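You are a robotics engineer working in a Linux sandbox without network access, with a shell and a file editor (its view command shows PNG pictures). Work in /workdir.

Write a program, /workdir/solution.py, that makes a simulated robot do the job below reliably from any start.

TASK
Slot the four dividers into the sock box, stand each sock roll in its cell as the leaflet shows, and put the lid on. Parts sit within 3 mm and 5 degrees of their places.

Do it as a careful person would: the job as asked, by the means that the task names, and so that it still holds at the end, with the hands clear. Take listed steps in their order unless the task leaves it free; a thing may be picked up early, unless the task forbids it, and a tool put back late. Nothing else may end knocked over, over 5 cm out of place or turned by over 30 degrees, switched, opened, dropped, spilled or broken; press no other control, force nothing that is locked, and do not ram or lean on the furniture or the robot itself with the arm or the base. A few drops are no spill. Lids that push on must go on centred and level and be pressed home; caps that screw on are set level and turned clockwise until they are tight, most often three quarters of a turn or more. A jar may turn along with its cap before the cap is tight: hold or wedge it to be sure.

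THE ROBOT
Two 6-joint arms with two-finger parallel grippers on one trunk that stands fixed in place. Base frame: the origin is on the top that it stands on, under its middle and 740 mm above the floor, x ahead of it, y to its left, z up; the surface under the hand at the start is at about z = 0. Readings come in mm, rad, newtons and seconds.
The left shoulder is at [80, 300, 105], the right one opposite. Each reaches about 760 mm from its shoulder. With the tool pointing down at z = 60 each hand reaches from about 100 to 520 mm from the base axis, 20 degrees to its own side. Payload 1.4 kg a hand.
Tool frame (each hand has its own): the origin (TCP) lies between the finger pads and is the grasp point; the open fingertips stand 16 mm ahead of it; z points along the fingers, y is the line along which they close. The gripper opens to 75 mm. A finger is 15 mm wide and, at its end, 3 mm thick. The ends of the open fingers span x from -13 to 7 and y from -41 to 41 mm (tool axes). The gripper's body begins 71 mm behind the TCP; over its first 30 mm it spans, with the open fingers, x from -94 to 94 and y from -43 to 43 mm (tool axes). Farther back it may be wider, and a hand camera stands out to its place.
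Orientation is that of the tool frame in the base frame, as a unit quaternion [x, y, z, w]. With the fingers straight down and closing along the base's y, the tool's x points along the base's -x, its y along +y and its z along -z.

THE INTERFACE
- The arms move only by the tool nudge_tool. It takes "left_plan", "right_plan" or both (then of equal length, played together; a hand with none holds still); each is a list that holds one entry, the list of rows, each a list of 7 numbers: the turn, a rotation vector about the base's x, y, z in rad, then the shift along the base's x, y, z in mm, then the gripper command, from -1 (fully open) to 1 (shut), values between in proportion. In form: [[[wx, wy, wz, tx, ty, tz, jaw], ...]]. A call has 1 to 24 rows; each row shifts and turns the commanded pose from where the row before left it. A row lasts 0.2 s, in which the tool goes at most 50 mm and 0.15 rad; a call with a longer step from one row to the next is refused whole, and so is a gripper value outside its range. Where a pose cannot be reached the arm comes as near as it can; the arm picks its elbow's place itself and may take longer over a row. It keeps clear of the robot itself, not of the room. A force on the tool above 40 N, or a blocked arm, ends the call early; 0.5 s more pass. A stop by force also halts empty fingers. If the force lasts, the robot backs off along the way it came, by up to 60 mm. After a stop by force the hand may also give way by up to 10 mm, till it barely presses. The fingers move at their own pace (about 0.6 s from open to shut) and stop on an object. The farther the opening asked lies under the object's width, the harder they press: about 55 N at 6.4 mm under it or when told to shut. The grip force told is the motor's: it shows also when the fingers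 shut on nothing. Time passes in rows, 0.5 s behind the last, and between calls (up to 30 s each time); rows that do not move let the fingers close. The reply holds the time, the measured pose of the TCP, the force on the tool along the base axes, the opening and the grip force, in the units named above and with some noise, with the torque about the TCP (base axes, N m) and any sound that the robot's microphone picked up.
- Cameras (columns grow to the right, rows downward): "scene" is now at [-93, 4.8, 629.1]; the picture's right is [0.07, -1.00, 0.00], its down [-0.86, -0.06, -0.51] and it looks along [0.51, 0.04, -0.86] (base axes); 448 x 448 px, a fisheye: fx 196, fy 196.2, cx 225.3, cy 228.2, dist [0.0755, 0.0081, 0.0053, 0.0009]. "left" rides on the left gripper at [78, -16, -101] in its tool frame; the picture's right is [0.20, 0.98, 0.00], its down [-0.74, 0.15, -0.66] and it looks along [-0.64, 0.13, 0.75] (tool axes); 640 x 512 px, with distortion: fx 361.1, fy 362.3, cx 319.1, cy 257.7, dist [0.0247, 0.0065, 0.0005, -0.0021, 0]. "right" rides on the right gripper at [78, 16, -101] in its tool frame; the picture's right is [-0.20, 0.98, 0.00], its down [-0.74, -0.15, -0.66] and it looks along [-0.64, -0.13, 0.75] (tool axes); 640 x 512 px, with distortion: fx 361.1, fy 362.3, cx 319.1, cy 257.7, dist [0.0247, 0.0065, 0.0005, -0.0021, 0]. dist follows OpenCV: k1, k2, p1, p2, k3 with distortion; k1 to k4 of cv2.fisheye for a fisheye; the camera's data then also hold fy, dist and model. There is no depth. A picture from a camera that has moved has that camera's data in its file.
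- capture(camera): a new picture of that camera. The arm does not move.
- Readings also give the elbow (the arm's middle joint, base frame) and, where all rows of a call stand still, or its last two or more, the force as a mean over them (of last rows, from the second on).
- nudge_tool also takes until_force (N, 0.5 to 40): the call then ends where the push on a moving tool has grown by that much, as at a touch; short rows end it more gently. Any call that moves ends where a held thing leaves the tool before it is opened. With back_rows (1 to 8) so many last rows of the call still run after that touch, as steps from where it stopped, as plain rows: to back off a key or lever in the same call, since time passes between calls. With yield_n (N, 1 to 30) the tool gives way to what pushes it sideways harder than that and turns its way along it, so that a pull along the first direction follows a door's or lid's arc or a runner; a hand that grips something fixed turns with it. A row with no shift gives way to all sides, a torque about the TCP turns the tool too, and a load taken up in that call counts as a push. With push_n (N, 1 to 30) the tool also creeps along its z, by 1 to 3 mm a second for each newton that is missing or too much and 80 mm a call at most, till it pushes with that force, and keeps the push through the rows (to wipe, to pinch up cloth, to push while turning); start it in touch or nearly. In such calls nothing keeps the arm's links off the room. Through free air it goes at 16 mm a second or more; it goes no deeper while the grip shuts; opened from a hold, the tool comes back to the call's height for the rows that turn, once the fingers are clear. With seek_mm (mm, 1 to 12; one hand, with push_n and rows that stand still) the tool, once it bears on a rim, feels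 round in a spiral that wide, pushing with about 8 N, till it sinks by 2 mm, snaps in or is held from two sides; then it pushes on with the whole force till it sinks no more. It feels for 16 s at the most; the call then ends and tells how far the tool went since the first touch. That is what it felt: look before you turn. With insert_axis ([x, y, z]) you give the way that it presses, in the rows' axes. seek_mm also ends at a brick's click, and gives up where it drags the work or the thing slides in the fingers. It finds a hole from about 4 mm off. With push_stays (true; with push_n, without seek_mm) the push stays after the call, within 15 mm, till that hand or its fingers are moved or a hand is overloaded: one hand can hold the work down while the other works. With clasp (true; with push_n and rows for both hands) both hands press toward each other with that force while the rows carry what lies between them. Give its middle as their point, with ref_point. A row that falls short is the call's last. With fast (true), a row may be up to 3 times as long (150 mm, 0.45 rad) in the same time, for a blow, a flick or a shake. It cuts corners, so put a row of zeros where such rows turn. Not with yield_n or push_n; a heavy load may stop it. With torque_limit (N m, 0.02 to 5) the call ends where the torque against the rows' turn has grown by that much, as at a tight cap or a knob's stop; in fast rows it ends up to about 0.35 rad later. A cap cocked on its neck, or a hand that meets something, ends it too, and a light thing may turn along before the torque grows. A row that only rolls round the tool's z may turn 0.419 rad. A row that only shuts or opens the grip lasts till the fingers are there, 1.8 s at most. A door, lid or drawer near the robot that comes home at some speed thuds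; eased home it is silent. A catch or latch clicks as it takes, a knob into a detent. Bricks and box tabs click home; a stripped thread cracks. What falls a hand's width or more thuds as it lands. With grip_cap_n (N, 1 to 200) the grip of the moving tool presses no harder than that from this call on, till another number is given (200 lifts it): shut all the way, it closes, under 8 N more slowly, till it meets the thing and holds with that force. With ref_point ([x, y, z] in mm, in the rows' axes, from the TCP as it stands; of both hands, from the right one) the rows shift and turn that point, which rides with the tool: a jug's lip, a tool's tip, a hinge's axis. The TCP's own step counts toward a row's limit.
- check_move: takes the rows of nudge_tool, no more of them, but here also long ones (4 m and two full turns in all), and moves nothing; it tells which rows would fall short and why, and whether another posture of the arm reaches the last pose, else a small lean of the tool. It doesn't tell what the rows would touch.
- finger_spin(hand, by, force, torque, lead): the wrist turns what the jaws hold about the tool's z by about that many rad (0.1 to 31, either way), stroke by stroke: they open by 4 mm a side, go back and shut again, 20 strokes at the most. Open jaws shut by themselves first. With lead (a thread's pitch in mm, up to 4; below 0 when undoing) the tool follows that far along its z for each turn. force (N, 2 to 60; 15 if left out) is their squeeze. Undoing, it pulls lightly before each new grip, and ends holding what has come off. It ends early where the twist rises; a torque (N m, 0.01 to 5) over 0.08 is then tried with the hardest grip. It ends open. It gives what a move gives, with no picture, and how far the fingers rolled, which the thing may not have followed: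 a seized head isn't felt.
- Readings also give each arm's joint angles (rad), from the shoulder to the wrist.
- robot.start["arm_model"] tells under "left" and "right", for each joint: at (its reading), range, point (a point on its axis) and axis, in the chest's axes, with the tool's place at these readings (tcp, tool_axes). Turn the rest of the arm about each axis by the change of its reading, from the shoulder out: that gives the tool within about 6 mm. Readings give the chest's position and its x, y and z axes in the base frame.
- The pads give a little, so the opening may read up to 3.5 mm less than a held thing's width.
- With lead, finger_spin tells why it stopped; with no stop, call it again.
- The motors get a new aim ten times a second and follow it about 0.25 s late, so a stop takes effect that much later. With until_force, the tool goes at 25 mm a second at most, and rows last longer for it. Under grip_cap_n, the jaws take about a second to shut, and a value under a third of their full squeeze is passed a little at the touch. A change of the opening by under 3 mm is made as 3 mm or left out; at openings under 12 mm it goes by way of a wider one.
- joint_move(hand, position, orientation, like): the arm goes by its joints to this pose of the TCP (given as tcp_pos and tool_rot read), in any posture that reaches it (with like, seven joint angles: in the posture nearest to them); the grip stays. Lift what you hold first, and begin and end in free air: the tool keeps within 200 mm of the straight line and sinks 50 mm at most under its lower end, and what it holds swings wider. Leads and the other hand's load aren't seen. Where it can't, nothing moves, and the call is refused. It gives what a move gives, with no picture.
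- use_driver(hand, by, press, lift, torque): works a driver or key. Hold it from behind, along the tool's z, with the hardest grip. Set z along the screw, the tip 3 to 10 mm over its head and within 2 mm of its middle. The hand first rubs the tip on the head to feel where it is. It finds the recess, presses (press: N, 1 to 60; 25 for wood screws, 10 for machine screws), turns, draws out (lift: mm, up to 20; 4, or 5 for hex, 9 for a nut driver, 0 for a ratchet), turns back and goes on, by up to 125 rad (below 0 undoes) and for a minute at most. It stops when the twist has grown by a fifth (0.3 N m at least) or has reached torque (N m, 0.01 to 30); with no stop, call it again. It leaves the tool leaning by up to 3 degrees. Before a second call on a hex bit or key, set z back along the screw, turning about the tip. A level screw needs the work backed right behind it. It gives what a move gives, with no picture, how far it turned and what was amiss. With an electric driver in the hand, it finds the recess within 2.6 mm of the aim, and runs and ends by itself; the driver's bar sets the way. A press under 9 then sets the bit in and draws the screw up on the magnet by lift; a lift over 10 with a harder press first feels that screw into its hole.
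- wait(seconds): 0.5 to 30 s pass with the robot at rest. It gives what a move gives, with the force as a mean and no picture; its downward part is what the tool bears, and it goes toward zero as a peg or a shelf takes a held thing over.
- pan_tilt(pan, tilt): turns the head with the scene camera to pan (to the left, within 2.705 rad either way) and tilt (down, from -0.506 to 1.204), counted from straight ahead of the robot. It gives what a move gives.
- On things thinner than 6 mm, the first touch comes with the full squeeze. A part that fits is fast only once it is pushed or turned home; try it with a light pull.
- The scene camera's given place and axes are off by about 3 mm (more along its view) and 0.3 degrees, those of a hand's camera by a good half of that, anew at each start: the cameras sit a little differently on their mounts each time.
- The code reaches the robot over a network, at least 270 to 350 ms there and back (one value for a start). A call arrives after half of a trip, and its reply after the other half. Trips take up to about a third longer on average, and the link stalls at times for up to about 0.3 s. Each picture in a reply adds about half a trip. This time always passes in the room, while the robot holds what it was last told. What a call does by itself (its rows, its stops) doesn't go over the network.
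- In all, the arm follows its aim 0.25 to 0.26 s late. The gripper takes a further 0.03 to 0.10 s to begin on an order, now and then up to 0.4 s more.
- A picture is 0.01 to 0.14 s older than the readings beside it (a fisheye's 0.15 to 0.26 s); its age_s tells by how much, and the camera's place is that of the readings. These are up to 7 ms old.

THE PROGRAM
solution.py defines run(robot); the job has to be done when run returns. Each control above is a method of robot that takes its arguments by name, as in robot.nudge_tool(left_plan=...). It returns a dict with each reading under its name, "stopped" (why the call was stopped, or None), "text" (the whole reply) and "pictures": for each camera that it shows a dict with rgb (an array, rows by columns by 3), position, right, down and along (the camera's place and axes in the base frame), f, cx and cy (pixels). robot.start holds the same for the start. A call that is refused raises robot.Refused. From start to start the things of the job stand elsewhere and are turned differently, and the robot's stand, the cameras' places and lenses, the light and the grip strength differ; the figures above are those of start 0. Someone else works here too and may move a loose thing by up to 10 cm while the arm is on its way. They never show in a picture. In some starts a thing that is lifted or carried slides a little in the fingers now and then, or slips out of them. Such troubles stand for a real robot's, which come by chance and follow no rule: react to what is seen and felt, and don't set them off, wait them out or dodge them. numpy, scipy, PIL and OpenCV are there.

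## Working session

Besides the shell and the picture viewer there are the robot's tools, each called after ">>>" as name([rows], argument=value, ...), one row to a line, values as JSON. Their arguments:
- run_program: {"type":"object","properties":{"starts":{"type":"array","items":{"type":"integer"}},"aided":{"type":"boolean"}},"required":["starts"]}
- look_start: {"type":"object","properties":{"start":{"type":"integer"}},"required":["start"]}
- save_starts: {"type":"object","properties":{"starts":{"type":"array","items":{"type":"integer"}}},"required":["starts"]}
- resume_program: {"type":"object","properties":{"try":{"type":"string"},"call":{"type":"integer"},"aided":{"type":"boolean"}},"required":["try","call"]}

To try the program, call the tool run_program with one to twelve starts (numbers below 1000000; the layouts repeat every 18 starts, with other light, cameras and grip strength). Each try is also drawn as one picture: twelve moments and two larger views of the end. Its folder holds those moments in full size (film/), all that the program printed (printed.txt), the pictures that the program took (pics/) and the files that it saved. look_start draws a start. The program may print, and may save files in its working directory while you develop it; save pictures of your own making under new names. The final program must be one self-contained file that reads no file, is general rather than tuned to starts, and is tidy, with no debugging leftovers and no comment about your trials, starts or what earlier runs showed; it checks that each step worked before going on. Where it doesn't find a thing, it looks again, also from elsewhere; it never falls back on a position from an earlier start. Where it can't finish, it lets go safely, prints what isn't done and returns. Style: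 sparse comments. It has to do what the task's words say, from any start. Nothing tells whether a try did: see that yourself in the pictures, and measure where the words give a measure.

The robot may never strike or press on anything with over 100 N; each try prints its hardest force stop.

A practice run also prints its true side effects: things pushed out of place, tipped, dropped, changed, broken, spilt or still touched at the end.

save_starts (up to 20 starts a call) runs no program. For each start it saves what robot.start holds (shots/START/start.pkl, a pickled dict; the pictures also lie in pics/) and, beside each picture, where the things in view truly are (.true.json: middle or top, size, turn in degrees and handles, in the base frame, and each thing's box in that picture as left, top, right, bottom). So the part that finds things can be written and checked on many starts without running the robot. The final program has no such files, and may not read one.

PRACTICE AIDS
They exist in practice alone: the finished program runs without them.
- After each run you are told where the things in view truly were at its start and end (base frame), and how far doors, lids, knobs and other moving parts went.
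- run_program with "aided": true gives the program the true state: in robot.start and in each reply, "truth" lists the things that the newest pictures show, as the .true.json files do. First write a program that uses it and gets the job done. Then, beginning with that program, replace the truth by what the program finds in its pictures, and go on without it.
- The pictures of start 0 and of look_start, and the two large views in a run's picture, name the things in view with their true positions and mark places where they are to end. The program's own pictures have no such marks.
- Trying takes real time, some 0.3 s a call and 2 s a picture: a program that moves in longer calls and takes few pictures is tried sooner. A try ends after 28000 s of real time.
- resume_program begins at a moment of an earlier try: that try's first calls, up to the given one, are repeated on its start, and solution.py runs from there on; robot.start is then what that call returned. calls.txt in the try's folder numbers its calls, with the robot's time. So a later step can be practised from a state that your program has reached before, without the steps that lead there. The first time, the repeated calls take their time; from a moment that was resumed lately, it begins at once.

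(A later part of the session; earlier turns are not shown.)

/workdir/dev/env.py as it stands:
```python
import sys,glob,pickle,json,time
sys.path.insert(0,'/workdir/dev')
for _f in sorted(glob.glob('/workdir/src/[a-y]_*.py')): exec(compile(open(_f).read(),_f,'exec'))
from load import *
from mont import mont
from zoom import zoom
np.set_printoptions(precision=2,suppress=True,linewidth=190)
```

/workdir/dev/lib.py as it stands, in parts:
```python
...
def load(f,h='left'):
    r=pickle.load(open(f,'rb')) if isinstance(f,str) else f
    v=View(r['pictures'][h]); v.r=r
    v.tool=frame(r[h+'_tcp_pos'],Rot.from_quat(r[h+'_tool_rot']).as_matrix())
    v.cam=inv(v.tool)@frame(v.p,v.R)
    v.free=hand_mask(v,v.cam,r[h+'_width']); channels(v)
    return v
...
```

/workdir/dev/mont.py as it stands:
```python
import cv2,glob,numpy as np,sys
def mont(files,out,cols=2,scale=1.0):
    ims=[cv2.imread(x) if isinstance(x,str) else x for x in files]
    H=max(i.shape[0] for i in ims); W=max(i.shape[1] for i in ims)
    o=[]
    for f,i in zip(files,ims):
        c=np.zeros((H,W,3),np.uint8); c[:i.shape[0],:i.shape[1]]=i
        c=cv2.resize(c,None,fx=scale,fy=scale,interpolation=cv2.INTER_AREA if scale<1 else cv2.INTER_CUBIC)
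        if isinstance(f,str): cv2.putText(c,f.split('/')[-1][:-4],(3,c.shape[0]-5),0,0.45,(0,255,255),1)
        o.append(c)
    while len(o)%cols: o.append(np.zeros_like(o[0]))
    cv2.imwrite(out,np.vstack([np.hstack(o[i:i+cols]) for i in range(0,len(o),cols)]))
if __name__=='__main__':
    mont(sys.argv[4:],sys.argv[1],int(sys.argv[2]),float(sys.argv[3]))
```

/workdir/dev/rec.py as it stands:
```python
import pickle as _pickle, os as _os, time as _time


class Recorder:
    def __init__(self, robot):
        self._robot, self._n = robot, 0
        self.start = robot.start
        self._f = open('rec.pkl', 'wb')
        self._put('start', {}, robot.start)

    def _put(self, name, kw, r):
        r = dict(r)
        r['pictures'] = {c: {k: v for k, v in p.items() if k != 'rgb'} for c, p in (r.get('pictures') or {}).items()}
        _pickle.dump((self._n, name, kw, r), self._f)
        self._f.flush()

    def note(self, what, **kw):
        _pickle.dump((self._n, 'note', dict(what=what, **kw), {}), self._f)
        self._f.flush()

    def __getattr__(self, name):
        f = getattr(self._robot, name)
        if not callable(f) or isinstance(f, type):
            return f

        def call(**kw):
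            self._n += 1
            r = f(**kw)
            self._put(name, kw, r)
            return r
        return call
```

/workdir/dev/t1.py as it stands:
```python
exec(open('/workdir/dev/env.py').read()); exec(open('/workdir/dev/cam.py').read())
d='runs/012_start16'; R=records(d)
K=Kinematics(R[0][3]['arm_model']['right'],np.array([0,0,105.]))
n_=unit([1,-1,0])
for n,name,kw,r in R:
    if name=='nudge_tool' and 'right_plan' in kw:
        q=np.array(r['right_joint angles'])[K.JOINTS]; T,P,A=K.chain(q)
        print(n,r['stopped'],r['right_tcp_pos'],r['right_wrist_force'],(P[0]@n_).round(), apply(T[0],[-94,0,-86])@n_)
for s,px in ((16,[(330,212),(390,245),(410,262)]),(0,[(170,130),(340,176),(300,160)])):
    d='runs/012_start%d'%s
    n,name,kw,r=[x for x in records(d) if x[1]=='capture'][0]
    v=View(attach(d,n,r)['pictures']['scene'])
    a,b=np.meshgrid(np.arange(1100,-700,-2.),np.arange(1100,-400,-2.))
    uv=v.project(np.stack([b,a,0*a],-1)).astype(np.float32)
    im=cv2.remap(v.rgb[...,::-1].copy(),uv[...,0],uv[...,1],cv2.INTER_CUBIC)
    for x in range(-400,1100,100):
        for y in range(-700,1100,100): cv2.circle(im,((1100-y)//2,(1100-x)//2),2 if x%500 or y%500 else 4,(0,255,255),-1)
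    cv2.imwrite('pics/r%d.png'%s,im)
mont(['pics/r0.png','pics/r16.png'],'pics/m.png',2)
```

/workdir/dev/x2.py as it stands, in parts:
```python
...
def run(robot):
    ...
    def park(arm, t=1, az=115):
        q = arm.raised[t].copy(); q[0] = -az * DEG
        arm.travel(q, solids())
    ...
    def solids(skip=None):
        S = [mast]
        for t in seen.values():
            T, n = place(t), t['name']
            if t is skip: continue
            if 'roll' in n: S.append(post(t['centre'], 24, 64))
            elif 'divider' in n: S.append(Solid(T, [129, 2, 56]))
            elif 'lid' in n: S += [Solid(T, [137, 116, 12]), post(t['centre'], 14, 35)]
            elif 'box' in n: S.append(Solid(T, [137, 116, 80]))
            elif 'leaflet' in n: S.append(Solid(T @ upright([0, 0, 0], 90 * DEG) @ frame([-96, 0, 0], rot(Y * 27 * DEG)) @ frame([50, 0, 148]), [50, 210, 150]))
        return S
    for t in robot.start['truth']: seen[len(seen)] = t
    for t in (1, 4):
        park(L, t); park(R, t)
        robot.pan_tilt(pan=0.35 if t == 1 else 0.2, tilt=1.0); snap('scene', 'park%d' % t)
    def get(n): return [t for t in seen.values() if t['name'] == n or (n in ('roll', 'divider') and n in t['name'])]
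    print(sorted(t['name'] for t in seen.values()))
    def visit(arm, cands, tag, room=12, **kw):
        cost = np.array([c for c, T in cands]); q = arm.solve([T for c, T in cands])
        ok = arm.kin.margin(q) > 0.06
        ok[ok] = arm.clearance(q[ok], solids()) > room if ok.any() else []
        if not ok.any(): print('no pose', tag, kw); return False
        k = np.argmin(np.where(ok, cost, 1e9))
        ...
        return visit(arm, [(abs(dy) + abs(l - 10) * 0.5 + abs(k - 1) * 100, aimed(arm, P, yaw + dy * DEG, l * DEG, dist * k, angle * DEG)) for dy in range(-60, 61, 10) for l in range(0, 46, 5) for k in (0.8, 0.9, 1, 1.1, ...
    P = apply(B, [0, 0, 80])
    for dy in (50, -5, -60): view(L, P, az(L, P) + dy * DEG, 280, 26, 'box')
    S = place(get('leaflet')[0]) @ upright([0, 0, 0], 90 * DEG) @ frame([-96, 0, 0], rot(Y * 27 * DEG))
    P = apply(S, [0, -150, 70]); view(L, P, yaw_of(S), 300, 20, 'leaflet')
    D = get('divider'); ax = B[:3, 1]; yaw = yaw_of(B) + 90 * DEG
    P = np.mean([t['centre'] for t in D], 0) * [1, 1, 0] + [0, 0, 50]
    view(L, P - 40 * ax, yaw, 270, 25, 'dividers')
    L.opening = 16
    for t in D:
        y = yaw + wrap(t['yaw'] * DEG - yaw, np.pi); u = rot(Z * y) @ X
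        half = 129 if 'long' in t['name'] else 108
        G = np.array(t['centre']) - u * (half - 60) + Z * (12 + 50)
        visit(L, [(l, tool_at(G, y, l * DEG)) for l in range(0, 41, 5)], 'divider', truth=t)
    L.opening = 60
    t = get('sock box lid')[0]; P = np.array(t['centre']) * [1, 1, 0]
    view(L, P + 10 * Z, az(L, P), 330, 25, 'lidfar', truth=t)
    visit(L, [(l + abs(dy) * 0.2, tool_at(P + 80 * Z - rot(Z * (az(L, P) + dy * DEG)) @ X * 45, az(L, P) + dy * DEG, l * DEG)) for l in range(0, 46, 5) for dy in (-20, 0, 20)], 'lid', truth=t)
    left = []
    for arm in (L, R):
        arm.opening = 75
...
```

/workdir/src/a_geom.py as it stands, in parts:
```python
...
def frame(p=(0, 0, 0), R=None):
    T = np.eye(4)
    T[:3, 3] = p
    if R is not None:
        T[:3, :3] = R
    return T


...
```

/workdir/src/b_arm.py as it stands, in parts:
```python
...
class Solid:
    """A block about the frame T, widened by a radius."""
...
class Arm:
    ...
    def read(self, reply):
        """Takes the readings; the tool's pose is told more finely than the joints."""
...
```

View /workdir/pics/m.png

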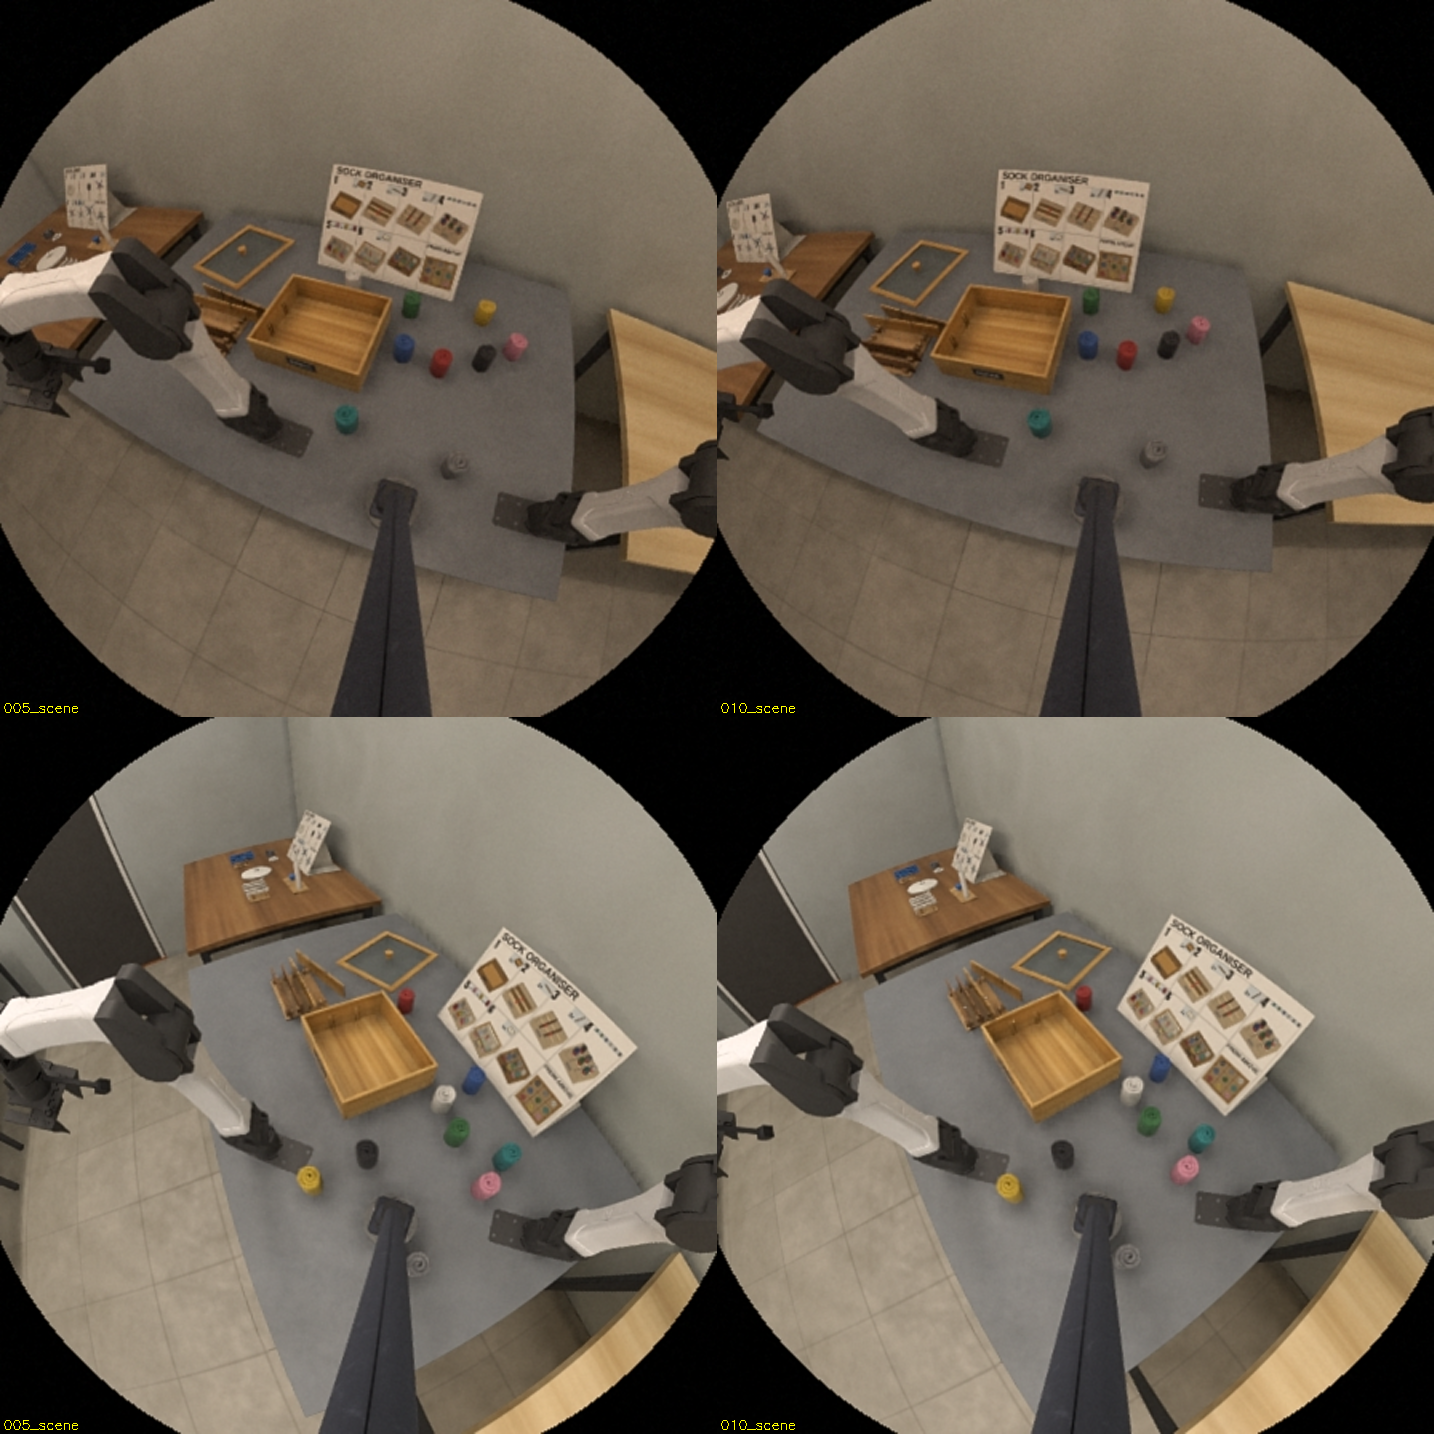

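```bash
cd /workdir && head -14 runs/012_start16/calls.txt; ls runs/012_start16/pics | grep png | head -8; cat > dev/load.py <<'E'
import pickle,glob,cv2,numpy as np
def records(d):
    out=[]
    with open(d+'/rec.pkl','rb') as f:
        while True:
            try: out.append(pickle.load(f))
            except (EOFError,pickle.UnpicklingError): break
    files={c:sorted(glob.glob(d+'/pics/*_%s.png'%c),key=lambda f:int(f.split('/')[-1].split('_')[0])) for c in ('scene','left','right')}
    for n,name,kw,r in out:
        for c,p in r.get('pictures',{}).items():
            p['file']=files[c].pop(0) if files[c] else None
    return out
def pic(p):
    return dict(p,rgb=np.ascontiguousarray(cv2.imread(p['file'])[...,::-1]))
def shots(d):
    """(tag, note, last readings, picture) for each noted capture"""
    R=records(d); last=R[0][3]; out=[]; p=None; truth=None
    for n,name,kw,r in R:
        if 'left_tcp_pos' in r: last=r
        if name=='capture': p=r['pictures'][kw['camera']]; truth=r.get('truth')
        if name=='note' and 'cam' in kw: out.append((kw['what'],dict(kw,seen=truth),last,p))
    return out
E
sed -i "s/attach(d,n,r)\['pictures'\]\['scene'\]/pic(r['pictures']['scene'])/" dev/t1.py; python3 dev/t1.py >/dev/null
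```

```text
1 4.5 s nudge_tool
2 9.1 s nudge_tool
3 10.7 s pan_tilt
4 11.0 s capture
5 13.0 s nudge_tool
6 14.8 s nudge_tool
7 16.2 s pan_tilt
8 16.5 s capture
9 22.3 s nudge_tool
10 24.9 s nudge_tool
11 25.3 s capture
12 28.6 s nudge_tool
13 28.9 s capture
14 32.0 s nudge_tool
000_left.png
000_right.png
000_scene.png
005_scene.png
010_scene.png
014_left.png
017_left.png
019_left.png
```

View /workdir/pics/m.png

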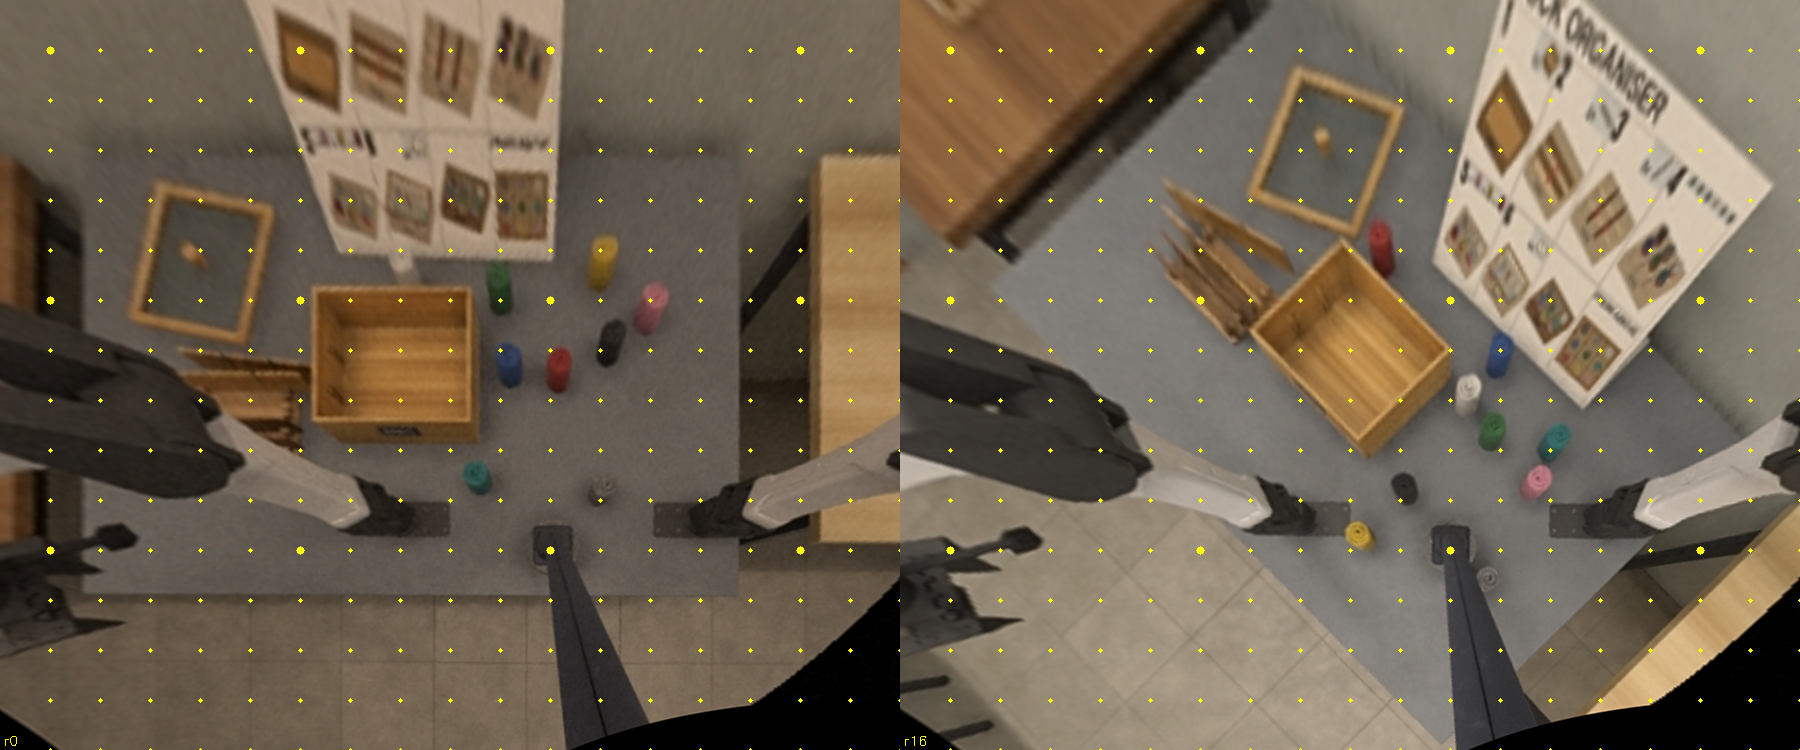

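```bash
cd /workdir && python3 dev/mont.py pics/m.png 5 0.6 $(ls runs/012_start0/pics/*_left.png runs/012_start0/pics/*_right.png | grep -v 000_ | sort | head -20)
```

```text
(no output)
```

View /workdir/pics/m.png

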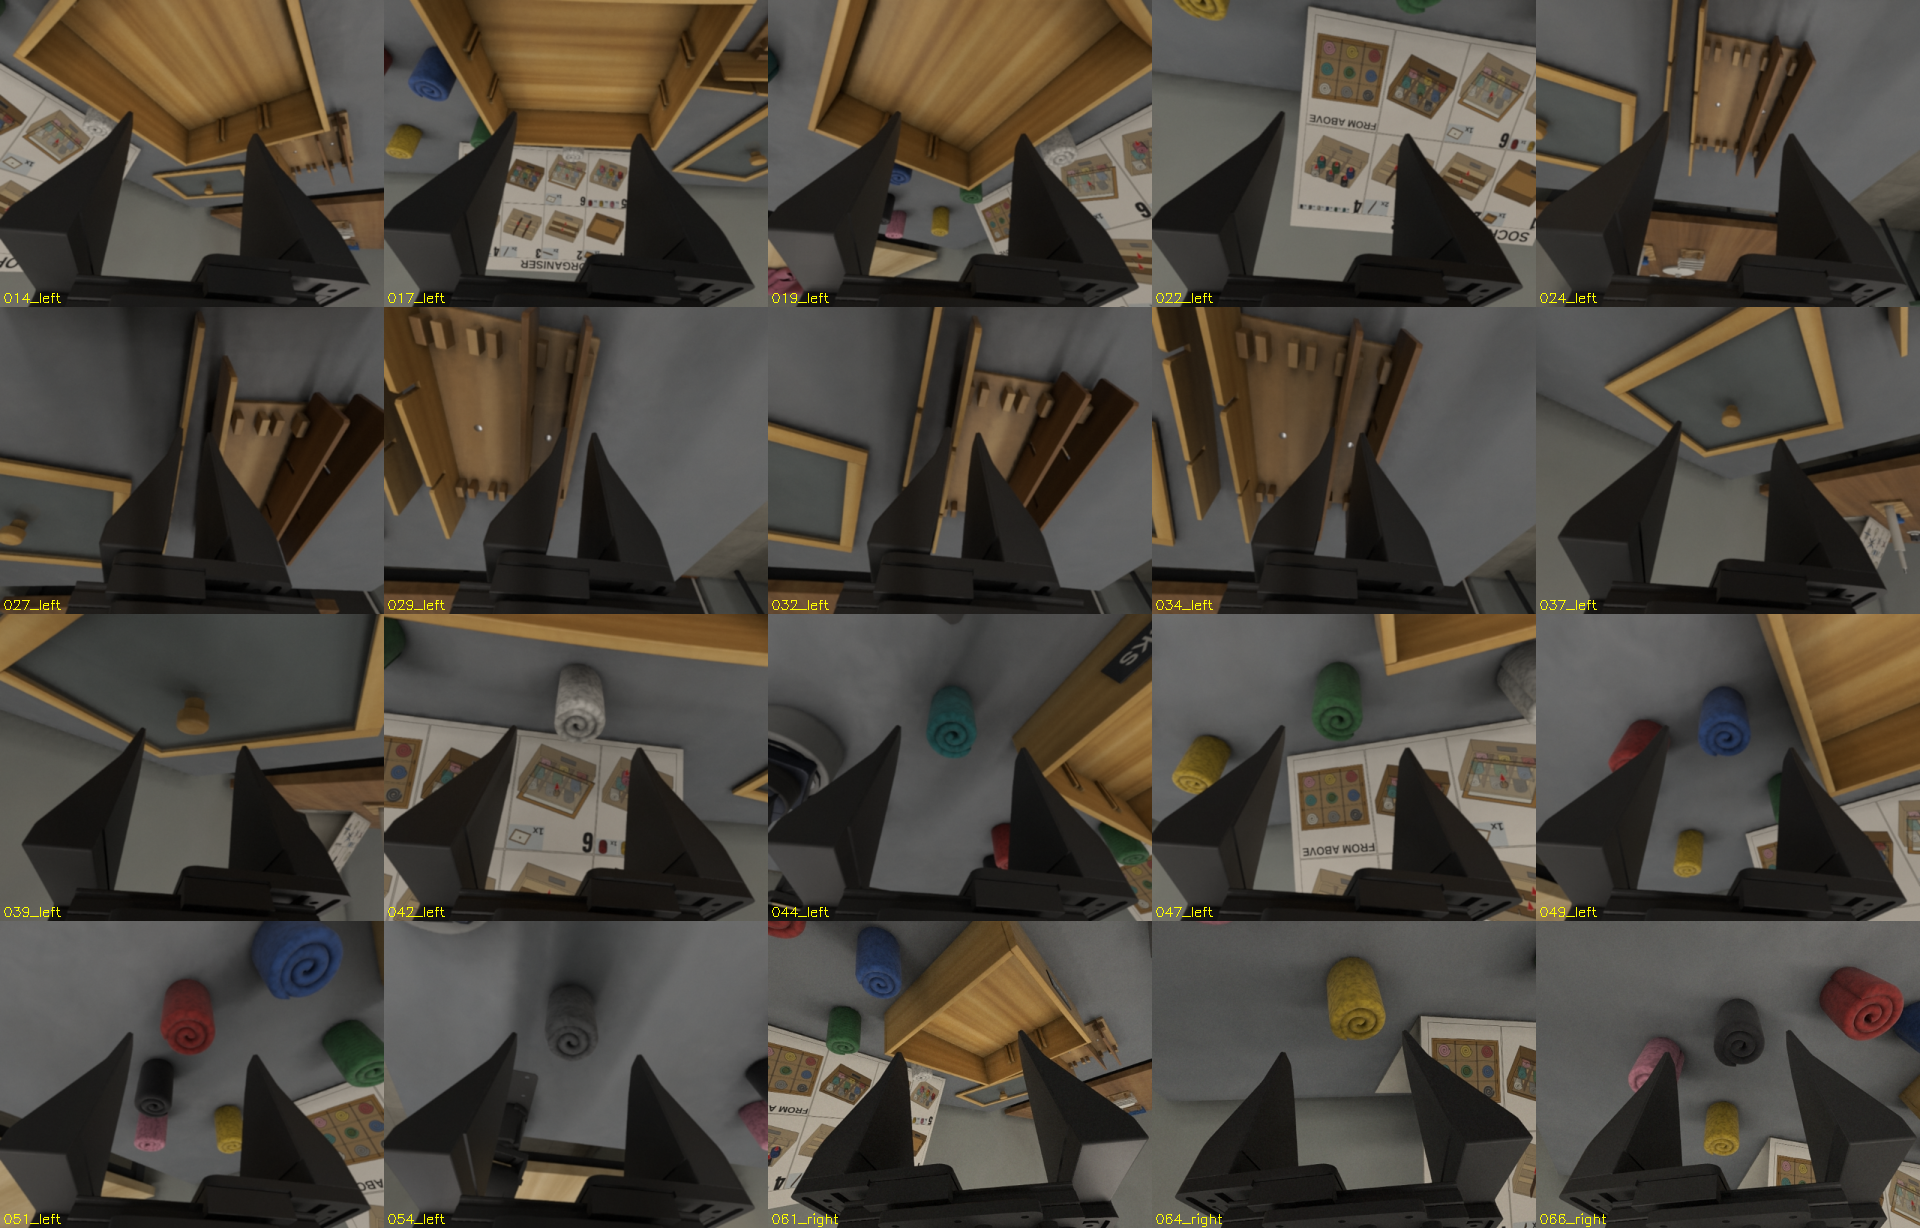

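```bash
cd /workdir && python3 - <<'E'
s=open('dev/x2.py').read()
s=s.replace("[50, 210, 150]))\n","[50, 210, 150])); S.append(Solid(T @ frame([0, 85 + 500, 0]), [3000, 500, 3000]))\n")
s=s.replace("for t in (1, 4):\n        park(L, t); park(R, t)\n        robot.pan_tilt(pan=0.35 if t == 1 else 0.2, tilt=1.0)","for t in (2, 4):\n        park(L, t, 125); park(R, t, 125)\n        robot.pan_tilt(pan=0.3, tilt=1.0)")
s=s.replace("L.opening = 16","L.opening = 75").replace("Z * (12 + 50)","Z * (12 + 55)")
s=s.replace("            park(L)\n","            park(L, 2)\n")
open('dev/x2.py','w').write(s)
E
cat src/a_geom.py src/b_arm.py dev/rec.py dev/x2.py > solution.py
```

```text
(no output)
```

>>> run_program(starts=[18,19,20,21,22,23,24,25,26], aided=true)

```text
start 18: the program ran to its end; ended at 106 s after 54 calls; force stops 0; side effects: none; picture: runs/013_start18/film.png
truly, at the start (base frame, mm): long divider middle [343.0, 561.0, 24.0], turned -97.0 degrees; short divider middle [194.0, 590.0, 32.0], turned -90.0 degrees; long divider middle [308.0, 587.0, 32.0], turned -90.0 degrees; short divider middle [228.0, 590.0, 32.0], turned -90.0 degrees; black sock roll middle [381.0, -106.0, 32.0], turned 164.0 degrees; grey sock roll middle [108.0, -95.0, 32.0], turned -12.0 degrees; white sock roll middle [511.0, 271.0, 32.0], turned 48.0 degrees; blue sock roll middle [340.0, 82.0, 32.0], turned 107.0 degrees; green sock roll middle [481.0, 101.0, 32.0], turned -173.0 degrees; teal sock roll middle [128.0, 141.0, 32.0], turned 153.0 degrees; red sock roll middle [331.0, -13.0, 32.0], turned 38.0 degrees; yellow sock roll middle [529.0, -90.0, 32.0], turned 135.0 degrees; pink sock roll middle [442.0, -182.0, 32.0], turned -91.0 degrees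; sock box lid middle [552.0, 682.0, 18.0], turned -12.0 degrees; sock box middle [325.0, 280.0, 40.0], turned -90.0 degrees; leaflet middle [670.0, 206.0, 133.0], turned -92.0 degrees
truly, at the end (base frame, mm): long divider middle [343.0, 561.0, 24.0], turned -97.0 degrees; long divider middle [308.0, 587.0, 32.0], turned -90.0 degrees; black sock roll middle [381.0, -106.0, 32.0], turned 164.0 degrees; grey sock roll middle [108.0, -95.0, 32.0], turned -12.0 degrees; white sock roll middle [511.0, 271.0, 32.0], turned 48.0 degrees; blue sock roll middle [340.0, 82.0, 32.0], turned 107.0 degrees; green sock roll middle [481.0, 101.0, 32.0], turned -173.0 degrees; teal sock roll middle [128.0, 141.0, 32.0], turned 153.0 degrees; red sock roll middle [331.0, -13.0, 32.0], turned 38.0 degrees; yellow sock roll middle [529.0, -90.0, 32.0], turned 135.0 degrees; pink sock roll middle [442.0, -182.0, 32.0], turned -91.0 degrees; sock box lid middle [552.0, 682.0, 18.0], turned -12.0 degrees; sock box middle [325.0, 280.0, 40.0], turned -90.0 degrees
['black sock roll', 'blue sock roll', 'green sock roll', 'grey sock roll', 'leaflet', 'long divider', 'long divider', 'pink sock roll', 'red sock roll', 'short divider', 'short divider', 'sock box', 'sock box lid', 'teal sock roll', 'white sock roll', 'yellow sock roll']
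rolls 9

start 19: the program ran to its end; ended at 105 s after 54 calls; force stops 0; side effects: none; picture: runs/013_start19/film.png
truly, at the start (base frame, mm): long divider middle [324.0, 433.0, 24.0], turned -89.0 degrees; short divider middle [194.0, 390.0, 32.0], turned -90.0 degrees; long divider middle [296.0, 390.0, 32.0], turned -90.0 degrees; short divider middle [228.0, 390.0, 32.0], turned -90.0 degrees; black sock roll middle [116.0, -93.0, 32.0], turned 47.0 degrees; grey sock roll middle [119.0, 73.0, 32.0], turned 40.0 degrees; white sock roll middle [563.0, -268.0, 32.0], turned 83.0 degrees; green sock roll middle [276.0, -404.0, 32.0], turned 30.0 degrees; teal sock roll middle [507.0, 100.0, 32.0], turned 170.0 degrees; red sock roll middle [455.0, -216.0, 32.0], turned -162.0 degrees; yellow sock roll middle [357.0, -210.0, 32.0], turned 72.0 degrees; pink sock roll middle [349.0, -117.0, 32.0], turned -59.0 degrees; sock box lid middle [481.0, 429.0, 18.0], turned -91.0 degrees; sock box middle [325.0, 80.0, 40.0], turned -90.0 degrees; leaflet middle [678.0, 22.0, 133.0], turned -90.0 degrees
truly, at the end (base frame, mm): long divider middle [324.0, 433.0, 24.0], turned -89.0 degrees; short divider middle [194.0, 390.0, 32.0], turned -90.0 degrees; long divider middle [296.0, 390.0, 32.0], turned -90.0 degrees; short divider middle [228.0, 390.0, 32.0], turned -90.0 degrees; black sock roll middle [116.0, -93.0, 32.0], turned 47.0 degrees; grey sock roll middle [119.0, 73.0, 32.0], turned 40.0 degrees; white sock roll middle [563.0, -268.0, 32.0], turned 83.0 degrees; blue sock roll middle [194.0, -439.0, 32.0], turned -82.0 degrees; green sock roll middle [276.0, -404.0, 32.0], turned 30.0 degrees; teal sock roll middle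 [507.0, 100.0, 32.0], turned 170.0 degrees; red sock roll middle [455.0, -216.0, 32.0], turned -162.0 degrees; yellow sock roll middle [357.0, -210.0, 32.0], turned 72.0 degrees; pink sock roll middle [349.0, -117.0, 32.0], turned -59.0 degrees; sock box lid middle [481.0, 429.0, 18.0], turned -91.0 degrees
['black sock roll', 'blue sock roll', 'green sock roll', 'grey sock roll', 'leaflet', 'long divider', 'long divider', 'pink sock roll', 'red sock roll', 'short divider', 'short divider', 'sock box', 'sock box lid', 'teal sock roll', 'white sock roll', 'yellow sock roll']
rolls 9

start 20: the program ran to its end; ended at 109 s after 55 calls; force stops 0; side effects: none; picture: runs/013_start20/film.png
truly, at the start (base frame, mm): long divider middle [329.0, 642.0, 24.0], turned -87.0 degrees; short divider middle [194.0, 590.0, 32.0], turned -90.0 degrees; long divider middle [296.0, 590.0, 32.0], turned -90.0 degrees; short divider middle [228.0, 590.0, 32.0], turned -90.0 degrees; black sock roll middle [126.0, 54.0, 32.0], turned 146.0 degrees; grey sock roll middle [48.0, -146.0, 32.0], turned 95.0 degrees; white sock roll middle [360.0, 61.0, 32.0], turned 29.0 degrees; blue sock roll middle [440.0, -52.0, 32.0], turned -151.0 degrees; green sock roll middle [454.0, 94.0, 32.0], turned 84.0 degrees; teal sock roll middle [488.0, 24.0, 32.0], turned -102.0 degrees; red sock roll middle [283.0, -167.0, 32.0], turned 86.0 degrees; yellow sock roll middle [114.0, 172.0, 32.0], turned -163.0 degrees; pink sock roll middle [452.0, -188.0, 32.0], turned 161.0 degrees; sock box lid middle [498.0, 611.0, 18.0], turned 85.0 degrees; sock box middle [325.0, 280.0, 40.0], turned -90.0 degrees; leaflet middle [665.0, 238.0, 133.0], turned -90.0 degrees
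truly, at the end (base frame, mm): short divider middle [194.0, 590.0, 32.0], turned -90.0 degrees; black sock roll middle [126.0, 54.0, 32.0], turned 146.0 degrees; grey sock roll middle [48.0, -146.0, 32.0], turned 95.0 degrees; white sock roll middle [360.0, 61.0, 32.0], turned 29.0 degrees; blue sock roll middle [440.0, -52.0, 32.0], turned -151.0 degrees; green sock roll middle [454.0, 94.0, 32.0], turned 84.0 degrees; teal sock roll middle [488.0, 24.0, 32.0], turned -102.0 degrees; red sock roll middle [283.0, -167.0, 32.0], turned 86.0 degrees; yellow sock roll middle [114.0, 172.0, 32.0], turned -163.0 degrees; pink sock roll middle [452.0, -188.0, 32.0], turned 161.0 degrees; sock box lid middle [498.0, 611.0, 18.0], turned 85.0 degrees; sock box middle [325.0, 280.0, 40.0], turned -90.0 degrees
['black sock roll', 'blue sock roll', 'green sock roll', 'grey sock roll', 'leaflet', 'long divider', 'long divider', 'pink sock roll', 'red sock roll', 'short divider', 'short divider', 'sock box', 'sock box lid', 'teal sock roll', 'white sock roll', 'yellow sock roll']
rolls 9

start 21: the program ran to its end; ended at 108 s after 54 calls; force stops 0; side effects: none; picture: runs/013_start21/film.png
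truly, at the start (base frame, mm): long divider middle [169.0, 473.0, 24.0], turned -90.0 degrees; short divider middle [194.0, 490.0, 32.0], turned -90.0 degrees; long divider middle [347.0, 468.0, 24.0], turned -99.0 degrees; short divider middle [228.0, 490.0, 32.0], turned -90.0 degrees; black sock roll middle [142.0, -233.0, 32.0], turned 60.0 degrees; grey sock roll middle [340.0, -40.0, 32.0], turned -101.0 degrees; white sock roll middle [313.0, -194.0, 32.0], turned 42.0 degrees; blue sock roll middle [100.0, -55.0, 32.0], turned 4.0 degrees; green sock roll middle [467.0, -193.0, 32.0], turned 29.0 degrees; teal sock roll middle [432.0, -93.0, 32.0], turned 108.0 degrees; red sock roll middle [275.0, -359.0, 32.0], turned -62.0 degrees; yellow sock roll middle [143.0, 26.0, 32.0], turned -142.0 degrees; pink sock roll middle [249.0, -66.0, 32.0], turned 58.0 degrees; sock box lid middle [568.0, 528.0, 18.0], turned -112.0 degrees; sock box middle [325.0, 180.0, 40.0], turned -90.0 degrees; leaflet middle [659.0, 101.0, 133.0], turned -89.0 degrees
truly, at the end (base frame, mm): long divider middle [169.0, 473.0, 24.0], turned -90.0 degrees; short divider middle [194.0, 490.0, 32.0], turned -90.0 degrees; long divider middle [347.0, 468.0, 24.0], turned -99.0 degrees; short divider middle [228.0, 490.0, 32.0], turned -90.0 degrees; black sock roll middle [142.0, -233.0, 32.0], turned 60.0 degrees; grey sock roll middle [340.0, -40.0, 32.0], turned -101.0 degrees; white sock roll middle [313.0, -194.0, 32.0], turned 42.0 degrees; blue sock roll middle [100.0, -55.0, 32.0], turned 4.0 degrees; green sock roll middle [467.0, -193.0, 32.0], turned 29.0 degrees; teal sock roll middle [432.0, -93.0, 32.0], turned 108.0 degrees; red sock roll middle [275.0, -359.0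, 32.0], turned -62.0 degrees; yellow sock roll middle [143.0, 26.0, 32.0], turned -142.0 degrees; pink sock roll middle [249.0, -66.0, 32.0], turned 58.0 degrees; sock box lid middle [568.0, 528.0, 18.0], turned -112.0 degrees
['black sock roll', 'blue sock roll', 'green sock roll', 'grey sock roll', 'leaflet', 'long divider', 'long divider', 'pink sock roll', 'red sock roll', 'short divider', 'short divider', 'sock box', 'sock box lid', 'teal sock roll', 'white sock roll', 'yellow sock roll']
roll right arm stopped: out of reach
rolls 8

start 22: the program ran to its end; ended at 108 s after 54 calls; force stops 0; side effects: none; picture: runs/013_start22/film.png
truly, at the start (base frame, mm): long divider middle [351.0, 619.0, 24.0], turned -94.0 degrees; short divider middle [194.0, 590.0, 32.0], turned -90.0 degrees; long divider middle [316.0, 610.0, 24.0], turned -88.0 degrees; short divider middle [228.0, 590.0, 32.0], turned -90.0 degrees; black sock roll middle [95.0, -62.0, 32.0], turned 21.0 degrees; grey sock roll middle [527.0, -201.0, 32.0], turned 95.0 degrees; white sock roll middle [313.0, -228.0, 32.0], turned 100.0 degrees; blue sock roll middle [132.0, 126.0, 32.0], turned -169.0 degrees; green sock roll middle [363.0, 11.0, 32.0], turned 179.0 degrees; teal sock roll middle [526.0, -89.0, 32.0], turned 45.0 degrees; red sock roll middle [494.0, 232.0, 32.0], turned -177.0 degrees; yellow sock roll middle [199.0, -17.0, 32.0], turned -94.0 degrees; pink sock roll middle [290.0, 53.0, 32.0], turned -39.0 degrees; sock box lid middle [550.0, 676.0, 18.0], turned -71.0 degrees; sock box middle [325.0, 280.0, 40.0], turned -90.0 degrees; leaflet middle [654.0, 217.0, 133.0], turned -88.0 degrees
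truly, at the end (base frame, mm): short divider middle [194.0, 590.0, 32.0], turned -90.0 degrees; black sock roll middle [95.0, -62.0, 32.0], turned 21.0 degrees; grey sock roll middle [527.0, -201.0, 32.0], turned 95.0 degrees; white sock roll middle [313.0, -228.0, 32.0], turned 100.0 degrees; blue sock roll middle [132.0, 126.0, 32.0], turned -169.0 degrees; green sock roll middle [363.0, 11.0, 32.0], turned 179.0 degrees; teal sock roll middle [526.0, -89.0, 32.0], turned 45.0 degrees; red sock roll middle [494.0, 232.0, 32.0], turned -177.0 degrees; yellow sock roll middle [199.0, -17.0, 32.0], turned -94.0 degrees; pink sock roll middle [290.0, 53.0, 32.0], turned -39.0 degrees; sock box lid middle [550.0, 676.0, 18.0], turned -71.0 degrees; sock box middle [325.0, 280.0, 40.0], turned -90.0 degrees
['black sock roll', 'blue sock roll', 'green sock roll', 'grey sock roll', 'leaflet', 'long divider', 'long divider', 'pink sock roll', 'red sock roll', 'short divider', 'short divider', 'sock box', 'sock box lid', 'teal sock roll', 'white sock roll', 'yellow sock roll']
rolls 9

start 23: the program ran to its end; ended at 109 s after 54 calls; force stops 0; side effects: none; picture: runs/013_start23/film.png
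truly, at the start (base frame, mm): long divider middle [132.0, 479.0, 24.0], turned -103.0 degrees; short divider middle [194.0, 490.0, 32.0], turned -90.0 degrees; long divider middle [373.0, 509.0, 24.0], turned -86.0 degrees; short divider middle [228.0, 490.0, 32.0], turned -90.0 degrees; black sock roll middle [490.0, 12.0, 32.0], turned 55.0 degrees; grey sock roll middle [324.0, -44.0, 32.0], turned 80.0 degrees; white sock roll middle [512.0, 174.0, 32.0], turned 68.0 degrees; blue sock roll middle [146.0, -34.0, 32.0], turned -108.0 degrees; green sock roll middle [383.0, -206.0, 32.0], turned -154.0 degrees; teal sock roll middle [331.0, -125.0, 32.0], turned 62.0 degrees; red sock roll middle [484.0, -106.0, 32.0], turned 32.0 degrees; yellow sock roll middle [59.0, 156.0, 32.0], turned -88.0 degrees; pink sock roll middle [463.0, -284.0, 32.0], turned 171.0 degrees; sock box lid middle [556.0, 549.0, 18.0], turned 10.0 degrees; sock box middle [325.0, 180.0, 40.0], turned -90.0 degrees; leaflet middle [674.0, 120.0, 133.0], turned -90.0 degrees
truly, at the end (base frame, mm): long divider middle [132.0, 479.0, 24.0], turned -103.0 degrees; long divider middle [373.0, 509.0, 24.0], turned -86.0 degrees; short divider middle [228.0, 490.0, 32.0], turned -90.0 degrees; black sock roll middle [490.0, 12.0, 32.0], turned 55.0 degrees; grey sock roll middle [324.0, -44.0, 32.0], turned 80.0 degrees; white sock roll middle [512.0, 174.0, 32.0], turned 68.0 degrees; blue sock roll middle [146.0, -34.0, 32.0], turned -108.0 degrees; green sock roll middle [383.0, -206.0, 32.0], turned -154.0 degrees; teal sock roll middle [331.0, -125.0, 32.0], turned 62.0 degrees; red sock roll middle [484.0, -106.0, 32.0], turned 32.0 degrees; yellow sock roll middle [59.0, 156.0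, 32.0], turned -88.0 degrees; pink sock roll middle [463.0, -284.0, 32.0], turned 171.0 degrees; sock box lid middle [556.0, 549.0, 18.0], turned 10.0 degrees
['black sock roll', 'blue sock roll', 'green sock roll', 'grey sock roll', 'leaflet', 'long divider', 'long divider', 'pink sock roll', 'red sock roll', 'short divider', 'short divider', 'sock box', 'sock box lid', 'teal sock roll', 'white sock roll', 'yellow sock roll']
rolls 9

start 24: the program ran to its end; ended at 105 s after 53 calls; force stops 0; side effects: none; picture: runs/013_start24/film.png
truly, at the start (base frame, mm): long divider middle [169.0, 593.0, 24.0], turned -90.0 degrees; short divider middle [194.0, 590.0, 32.0], turned -90.0 degrees; long divider middle [351.0, 567.0, 24.0], turned -95.0 degrees; short divider middle [228.0, 590.0, 32.0], turned -90.0 degrees; black sock roll middle [94.0, -31.0, 32.0], turned 74.0 degrees; grey sock roll middle [463.0, 20.0, 32.0], turned -165.0 degrees; white sock roll middle [477.0, -101.0, 32.0], turned -155.0 degrees; blue sock roll middle [160.0, 319.0, 32.0], turned 46.0 degrees; green sock roll middle [516.0, -214.0, 32.0], turned 62.0 degrees; teal sock roll middle [120.0, 193.0, 32.0], turned -118.0 degrees; red sock roll middle [343.0, -145.0, 32.0], turned -45.0 degrees; yellow sock roll middle [240.0, -54.0, 32.0], turned 172.0 degrees; pink sock roll middle [497.0, 97.0, 32.0], turned -160.0 degrees; sock box lid middle [592.0, 621.0, 18.0], turned -176.0 degrees; sock box middle [325.0, 280.0, 40.0], turned -90.0 degrees; leaflet middle [647.0, 192.0, 133.0], turned -88.0 degrees
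truly, at the end (base frame, mm): long divider middle [169.0, 593.0, 24.0], turned -90.0 degrees; short divider middle [194.0, 590.0, 32.0], turned -90.0 degrees; long divider middle [351.0, 567.0, 24.0], turned -95.0 degrees; black sock roll middle [94.0, -31.0, 32.0], turned 74.0 degrees; grey sock roll middle [463.0, 20.0, 32.0], turned -165.0 degrees; white sock roll middle [518.0, -20.0, 32.0], turned -153.0 degrees; blue sock roll middle [160.0, 319.0, 32.0], turned 46.0 degrees; green sock roll middle [516.0, -214.0, 32.0], turned 62.0 degrees; teal sock roll middle [120.0, 193.0, 32.0], turned -118.0 degrees; red sock roll middle [343.0, -145.0, 32.0], turned -45.0 degrees; yellow sock roll middle [240.0, -54.0, 32.0], turned 172.0 degrees; pink sock roll middle [497.0, 97.0, 32.0], turned -160.0 degrees; sock box lid middle [592.0, 621.0, 18.0], turned -176.0 degrees; sock box middle [325.0, 280.0, 40.0], turned -90.0 degrees; leaflet middle [647.0, 192.0, 133.0], turned -88.0 degrees
['black sock roll', 'blue sock roll', 'green sock roll', 'grey sock roll', 'leaflet', 'long divider', 'long divider', 'pink sock roll', 'red sock roll', 'short divider', 'short divider', 'sock box', 'sock box lid', 'teal sock roll', 'white sock roll', 'yellow sock roll']
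roll left arm stopped: out of reach
rolls 8

start 25: the program ran to its end; ended at 115 s after 55 calls; force stops 0; side effects: none; picture: runs/013_start25/film.png
truly, at the start (base frame, mm): long divider middle [262.0, 590.0, 32.0], turned -90.0 degrees; short divider middle [194.0, 590.0, 32.0], turned -90.0 degrees; long divider middle [309.0, 568.0, 32.0], turned -90.0 degrees; short divider middle [228.0, 590.0, 32.0], turned -90.0 degrees; black sock roll middle [413.0, 71.0, 32.0], turned 122.0 degrees; grey sock roll middle [378.0, -121.0, 32.0], turned -1.0 degrees; white sock roll middle [265.0, 67.0, 32.0], turned 8.0 degrees; blue sock roll middle [106.0, -84.0, 32.0], turned -15.0 degrees; green sock roll middle [272.0, -56.0, 32.0], turned 121.0 degrees; teal sock roll middle [119.0, 194.0, 32.0], turned -18.0 degrees; red sock roll middle [479.0, -24.0, 32.0], turned -8.0 degrees; yellow sock roll middle [86.0, 106.0, 32.0], turned 29.0 degrees; pink sock roll middle [491.0, 173.0, 32.0], turned 84.0 degrees; sock box lid middle [522.0, 713.0, 18.0], turned 158.0 degrees; sock box middle [325.0, 280.0, 40.0], turned -90.0 degrees; leaflet middle [674.0, 220.0, 133.0], turned -90.0 degrees
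truly, at the end (base frame, mm): short divider middle [194.0, 590.0, 32.0], turned -90.0 degrees; long divider middle [309.0, 568.0, 32.0], turned -90.0 degrees; black sock roll middle [413.0, 71.0, 32.0], turned 122.0 degrees; grey sock roll middle [378.0, -121.0, 32.0], turned -1.0 degrees; white sock roll middle [265.0, 67.0, 32.0], turned 8.0 degrees; blue sock roll middle [106.0, -84.0, 32.0], turned -15.0 degrees; green sock roll middle [272.0, -56.0, 32.0], turned 121.0 degrees; teal sock roll middle [119.0, 194.0, 32.0], turned -18.0 degrees; red sock roll middle [479.0, -24.0, 32.0], turned -8.0 degrees; yellow sock roll middle [86.0, 106.0, 32.0], turned 29.0 degrees; pink sock roll middle [491.0, 173.0, 32.0], turned 84.0 degrees; sock box lid middle [522.0, 713.0, 18.0], turned 158.0 degrees; sock box middle [325.0, 280.0, 40.0], turned -90.0 degrees
['black sock roll', 'blue sock roll', 'green sock roll', 'grey sock roll', 'leaflet', 'long divider', 'long divider', 'pink sock roll', 'red sock roll', 'short divider', 'short divider', 'sock box', 'sock box lid', 'teal sock roll', 'white sock roll', 'yellow sock roll']
rolls 9

start 26: the program ran to its end; ended at 107 s after 54 calls; force stops 0; side effects: none; picture: runs/013_start26/film.png
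truly, at the start (base frame, mm): long divider middle [338.0, 477.0, 24.0], turned -84.0 degrees; short divider middle [194.0, 490.0, 32.0], turned -90.0 degrees; long divider middle [296.0, 490.0, 32.0], turned -90.0 degrees; short divider middle [228.0, 490.0, 32.0], turned -90.0 degrees; black sock roll middle [336.0, -89.0, 32.0], turned 112.0 degrees; grey sock roll middle [95.0, -78.0, 32.0], turned 36.0 degrees; white sock roll middle [442.0, -179.0, 32.0], turned -41.0 degrees; blue sock roll middle [357.0, -320.0, 32.0], turned -75.0 degrees; green sock roll middle [345.0, -240.0, 32.0], turned 34.0 degrees; teal sock roll middle [515.0, 141.0, 32.0], turned 160.0 degrees; red sock roll middle [515.0, -17.0, 32.0], turned -106.0 degrees; yellow sock roll middle [306.0, -9.0, 32.0], turned -104.0 degrees; pink sock roll middle [143.0, 84.0, 32.0], turned 154.0 degrees; sock box lid middle [550.0, 552.0, 18.0], turned 140.0 degrees; sock box middle [325.0, 180.0, 40.0], turned -90.0 degrees; leaflet middle [675.0, 129.0, 133.0], turned -91.0 degrees
truly, at the end (base frame, mm): long divider middle [338.0, 477.0, 24.0], turned -84.0 degrees; long divider middle [296.0, 490.0, 32.0], turned -90.0 degrees; short divider middle [228.0, 490.0, 32.0], turned -90.0 degrees; black sock roll middle [336.0, -89.0, 32.0], turned 112.0 degrees; grey sock roll middle [95.0, -78.0, 32.0], turned 36.0 degrees; white sock roll middle [442.0, -179.0, 32.0], turned -41.0 degrees; blue sock roll middle [357.0, -320.0, 32.0], turned -75.0 degrees; green sock roll middle [345.0, -240.0, 32.0], turned 34.0 degrees; teal sock roll middle [515.0, 141.0, 32.0], turned 160.0 degrees; red sock roll middle [515.0, -17.0, 32.0], turned -106.0 degrees; yellow sock roll middle [306.0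, -9.0, 32.0], turned -104.0 degrees; pink sock roll middle [143.0, 84.0, 32.0], turned 154.0 degrees; sock box lid middle [550.0, 552.0, 18.0], turned 140.0 degrees
['black sock roll', 'blue sock roll', 'green sock roll', 'grey sock roll', 'leaflet', 'long divider', 'long divider', 'pink sock roll', 'red sock roll', 'short divider', 'short divider', 'sock box', 'sock box lid', 'teal sock roll', 'white sock roll', 'yellow sock roll']
rolls 9
```

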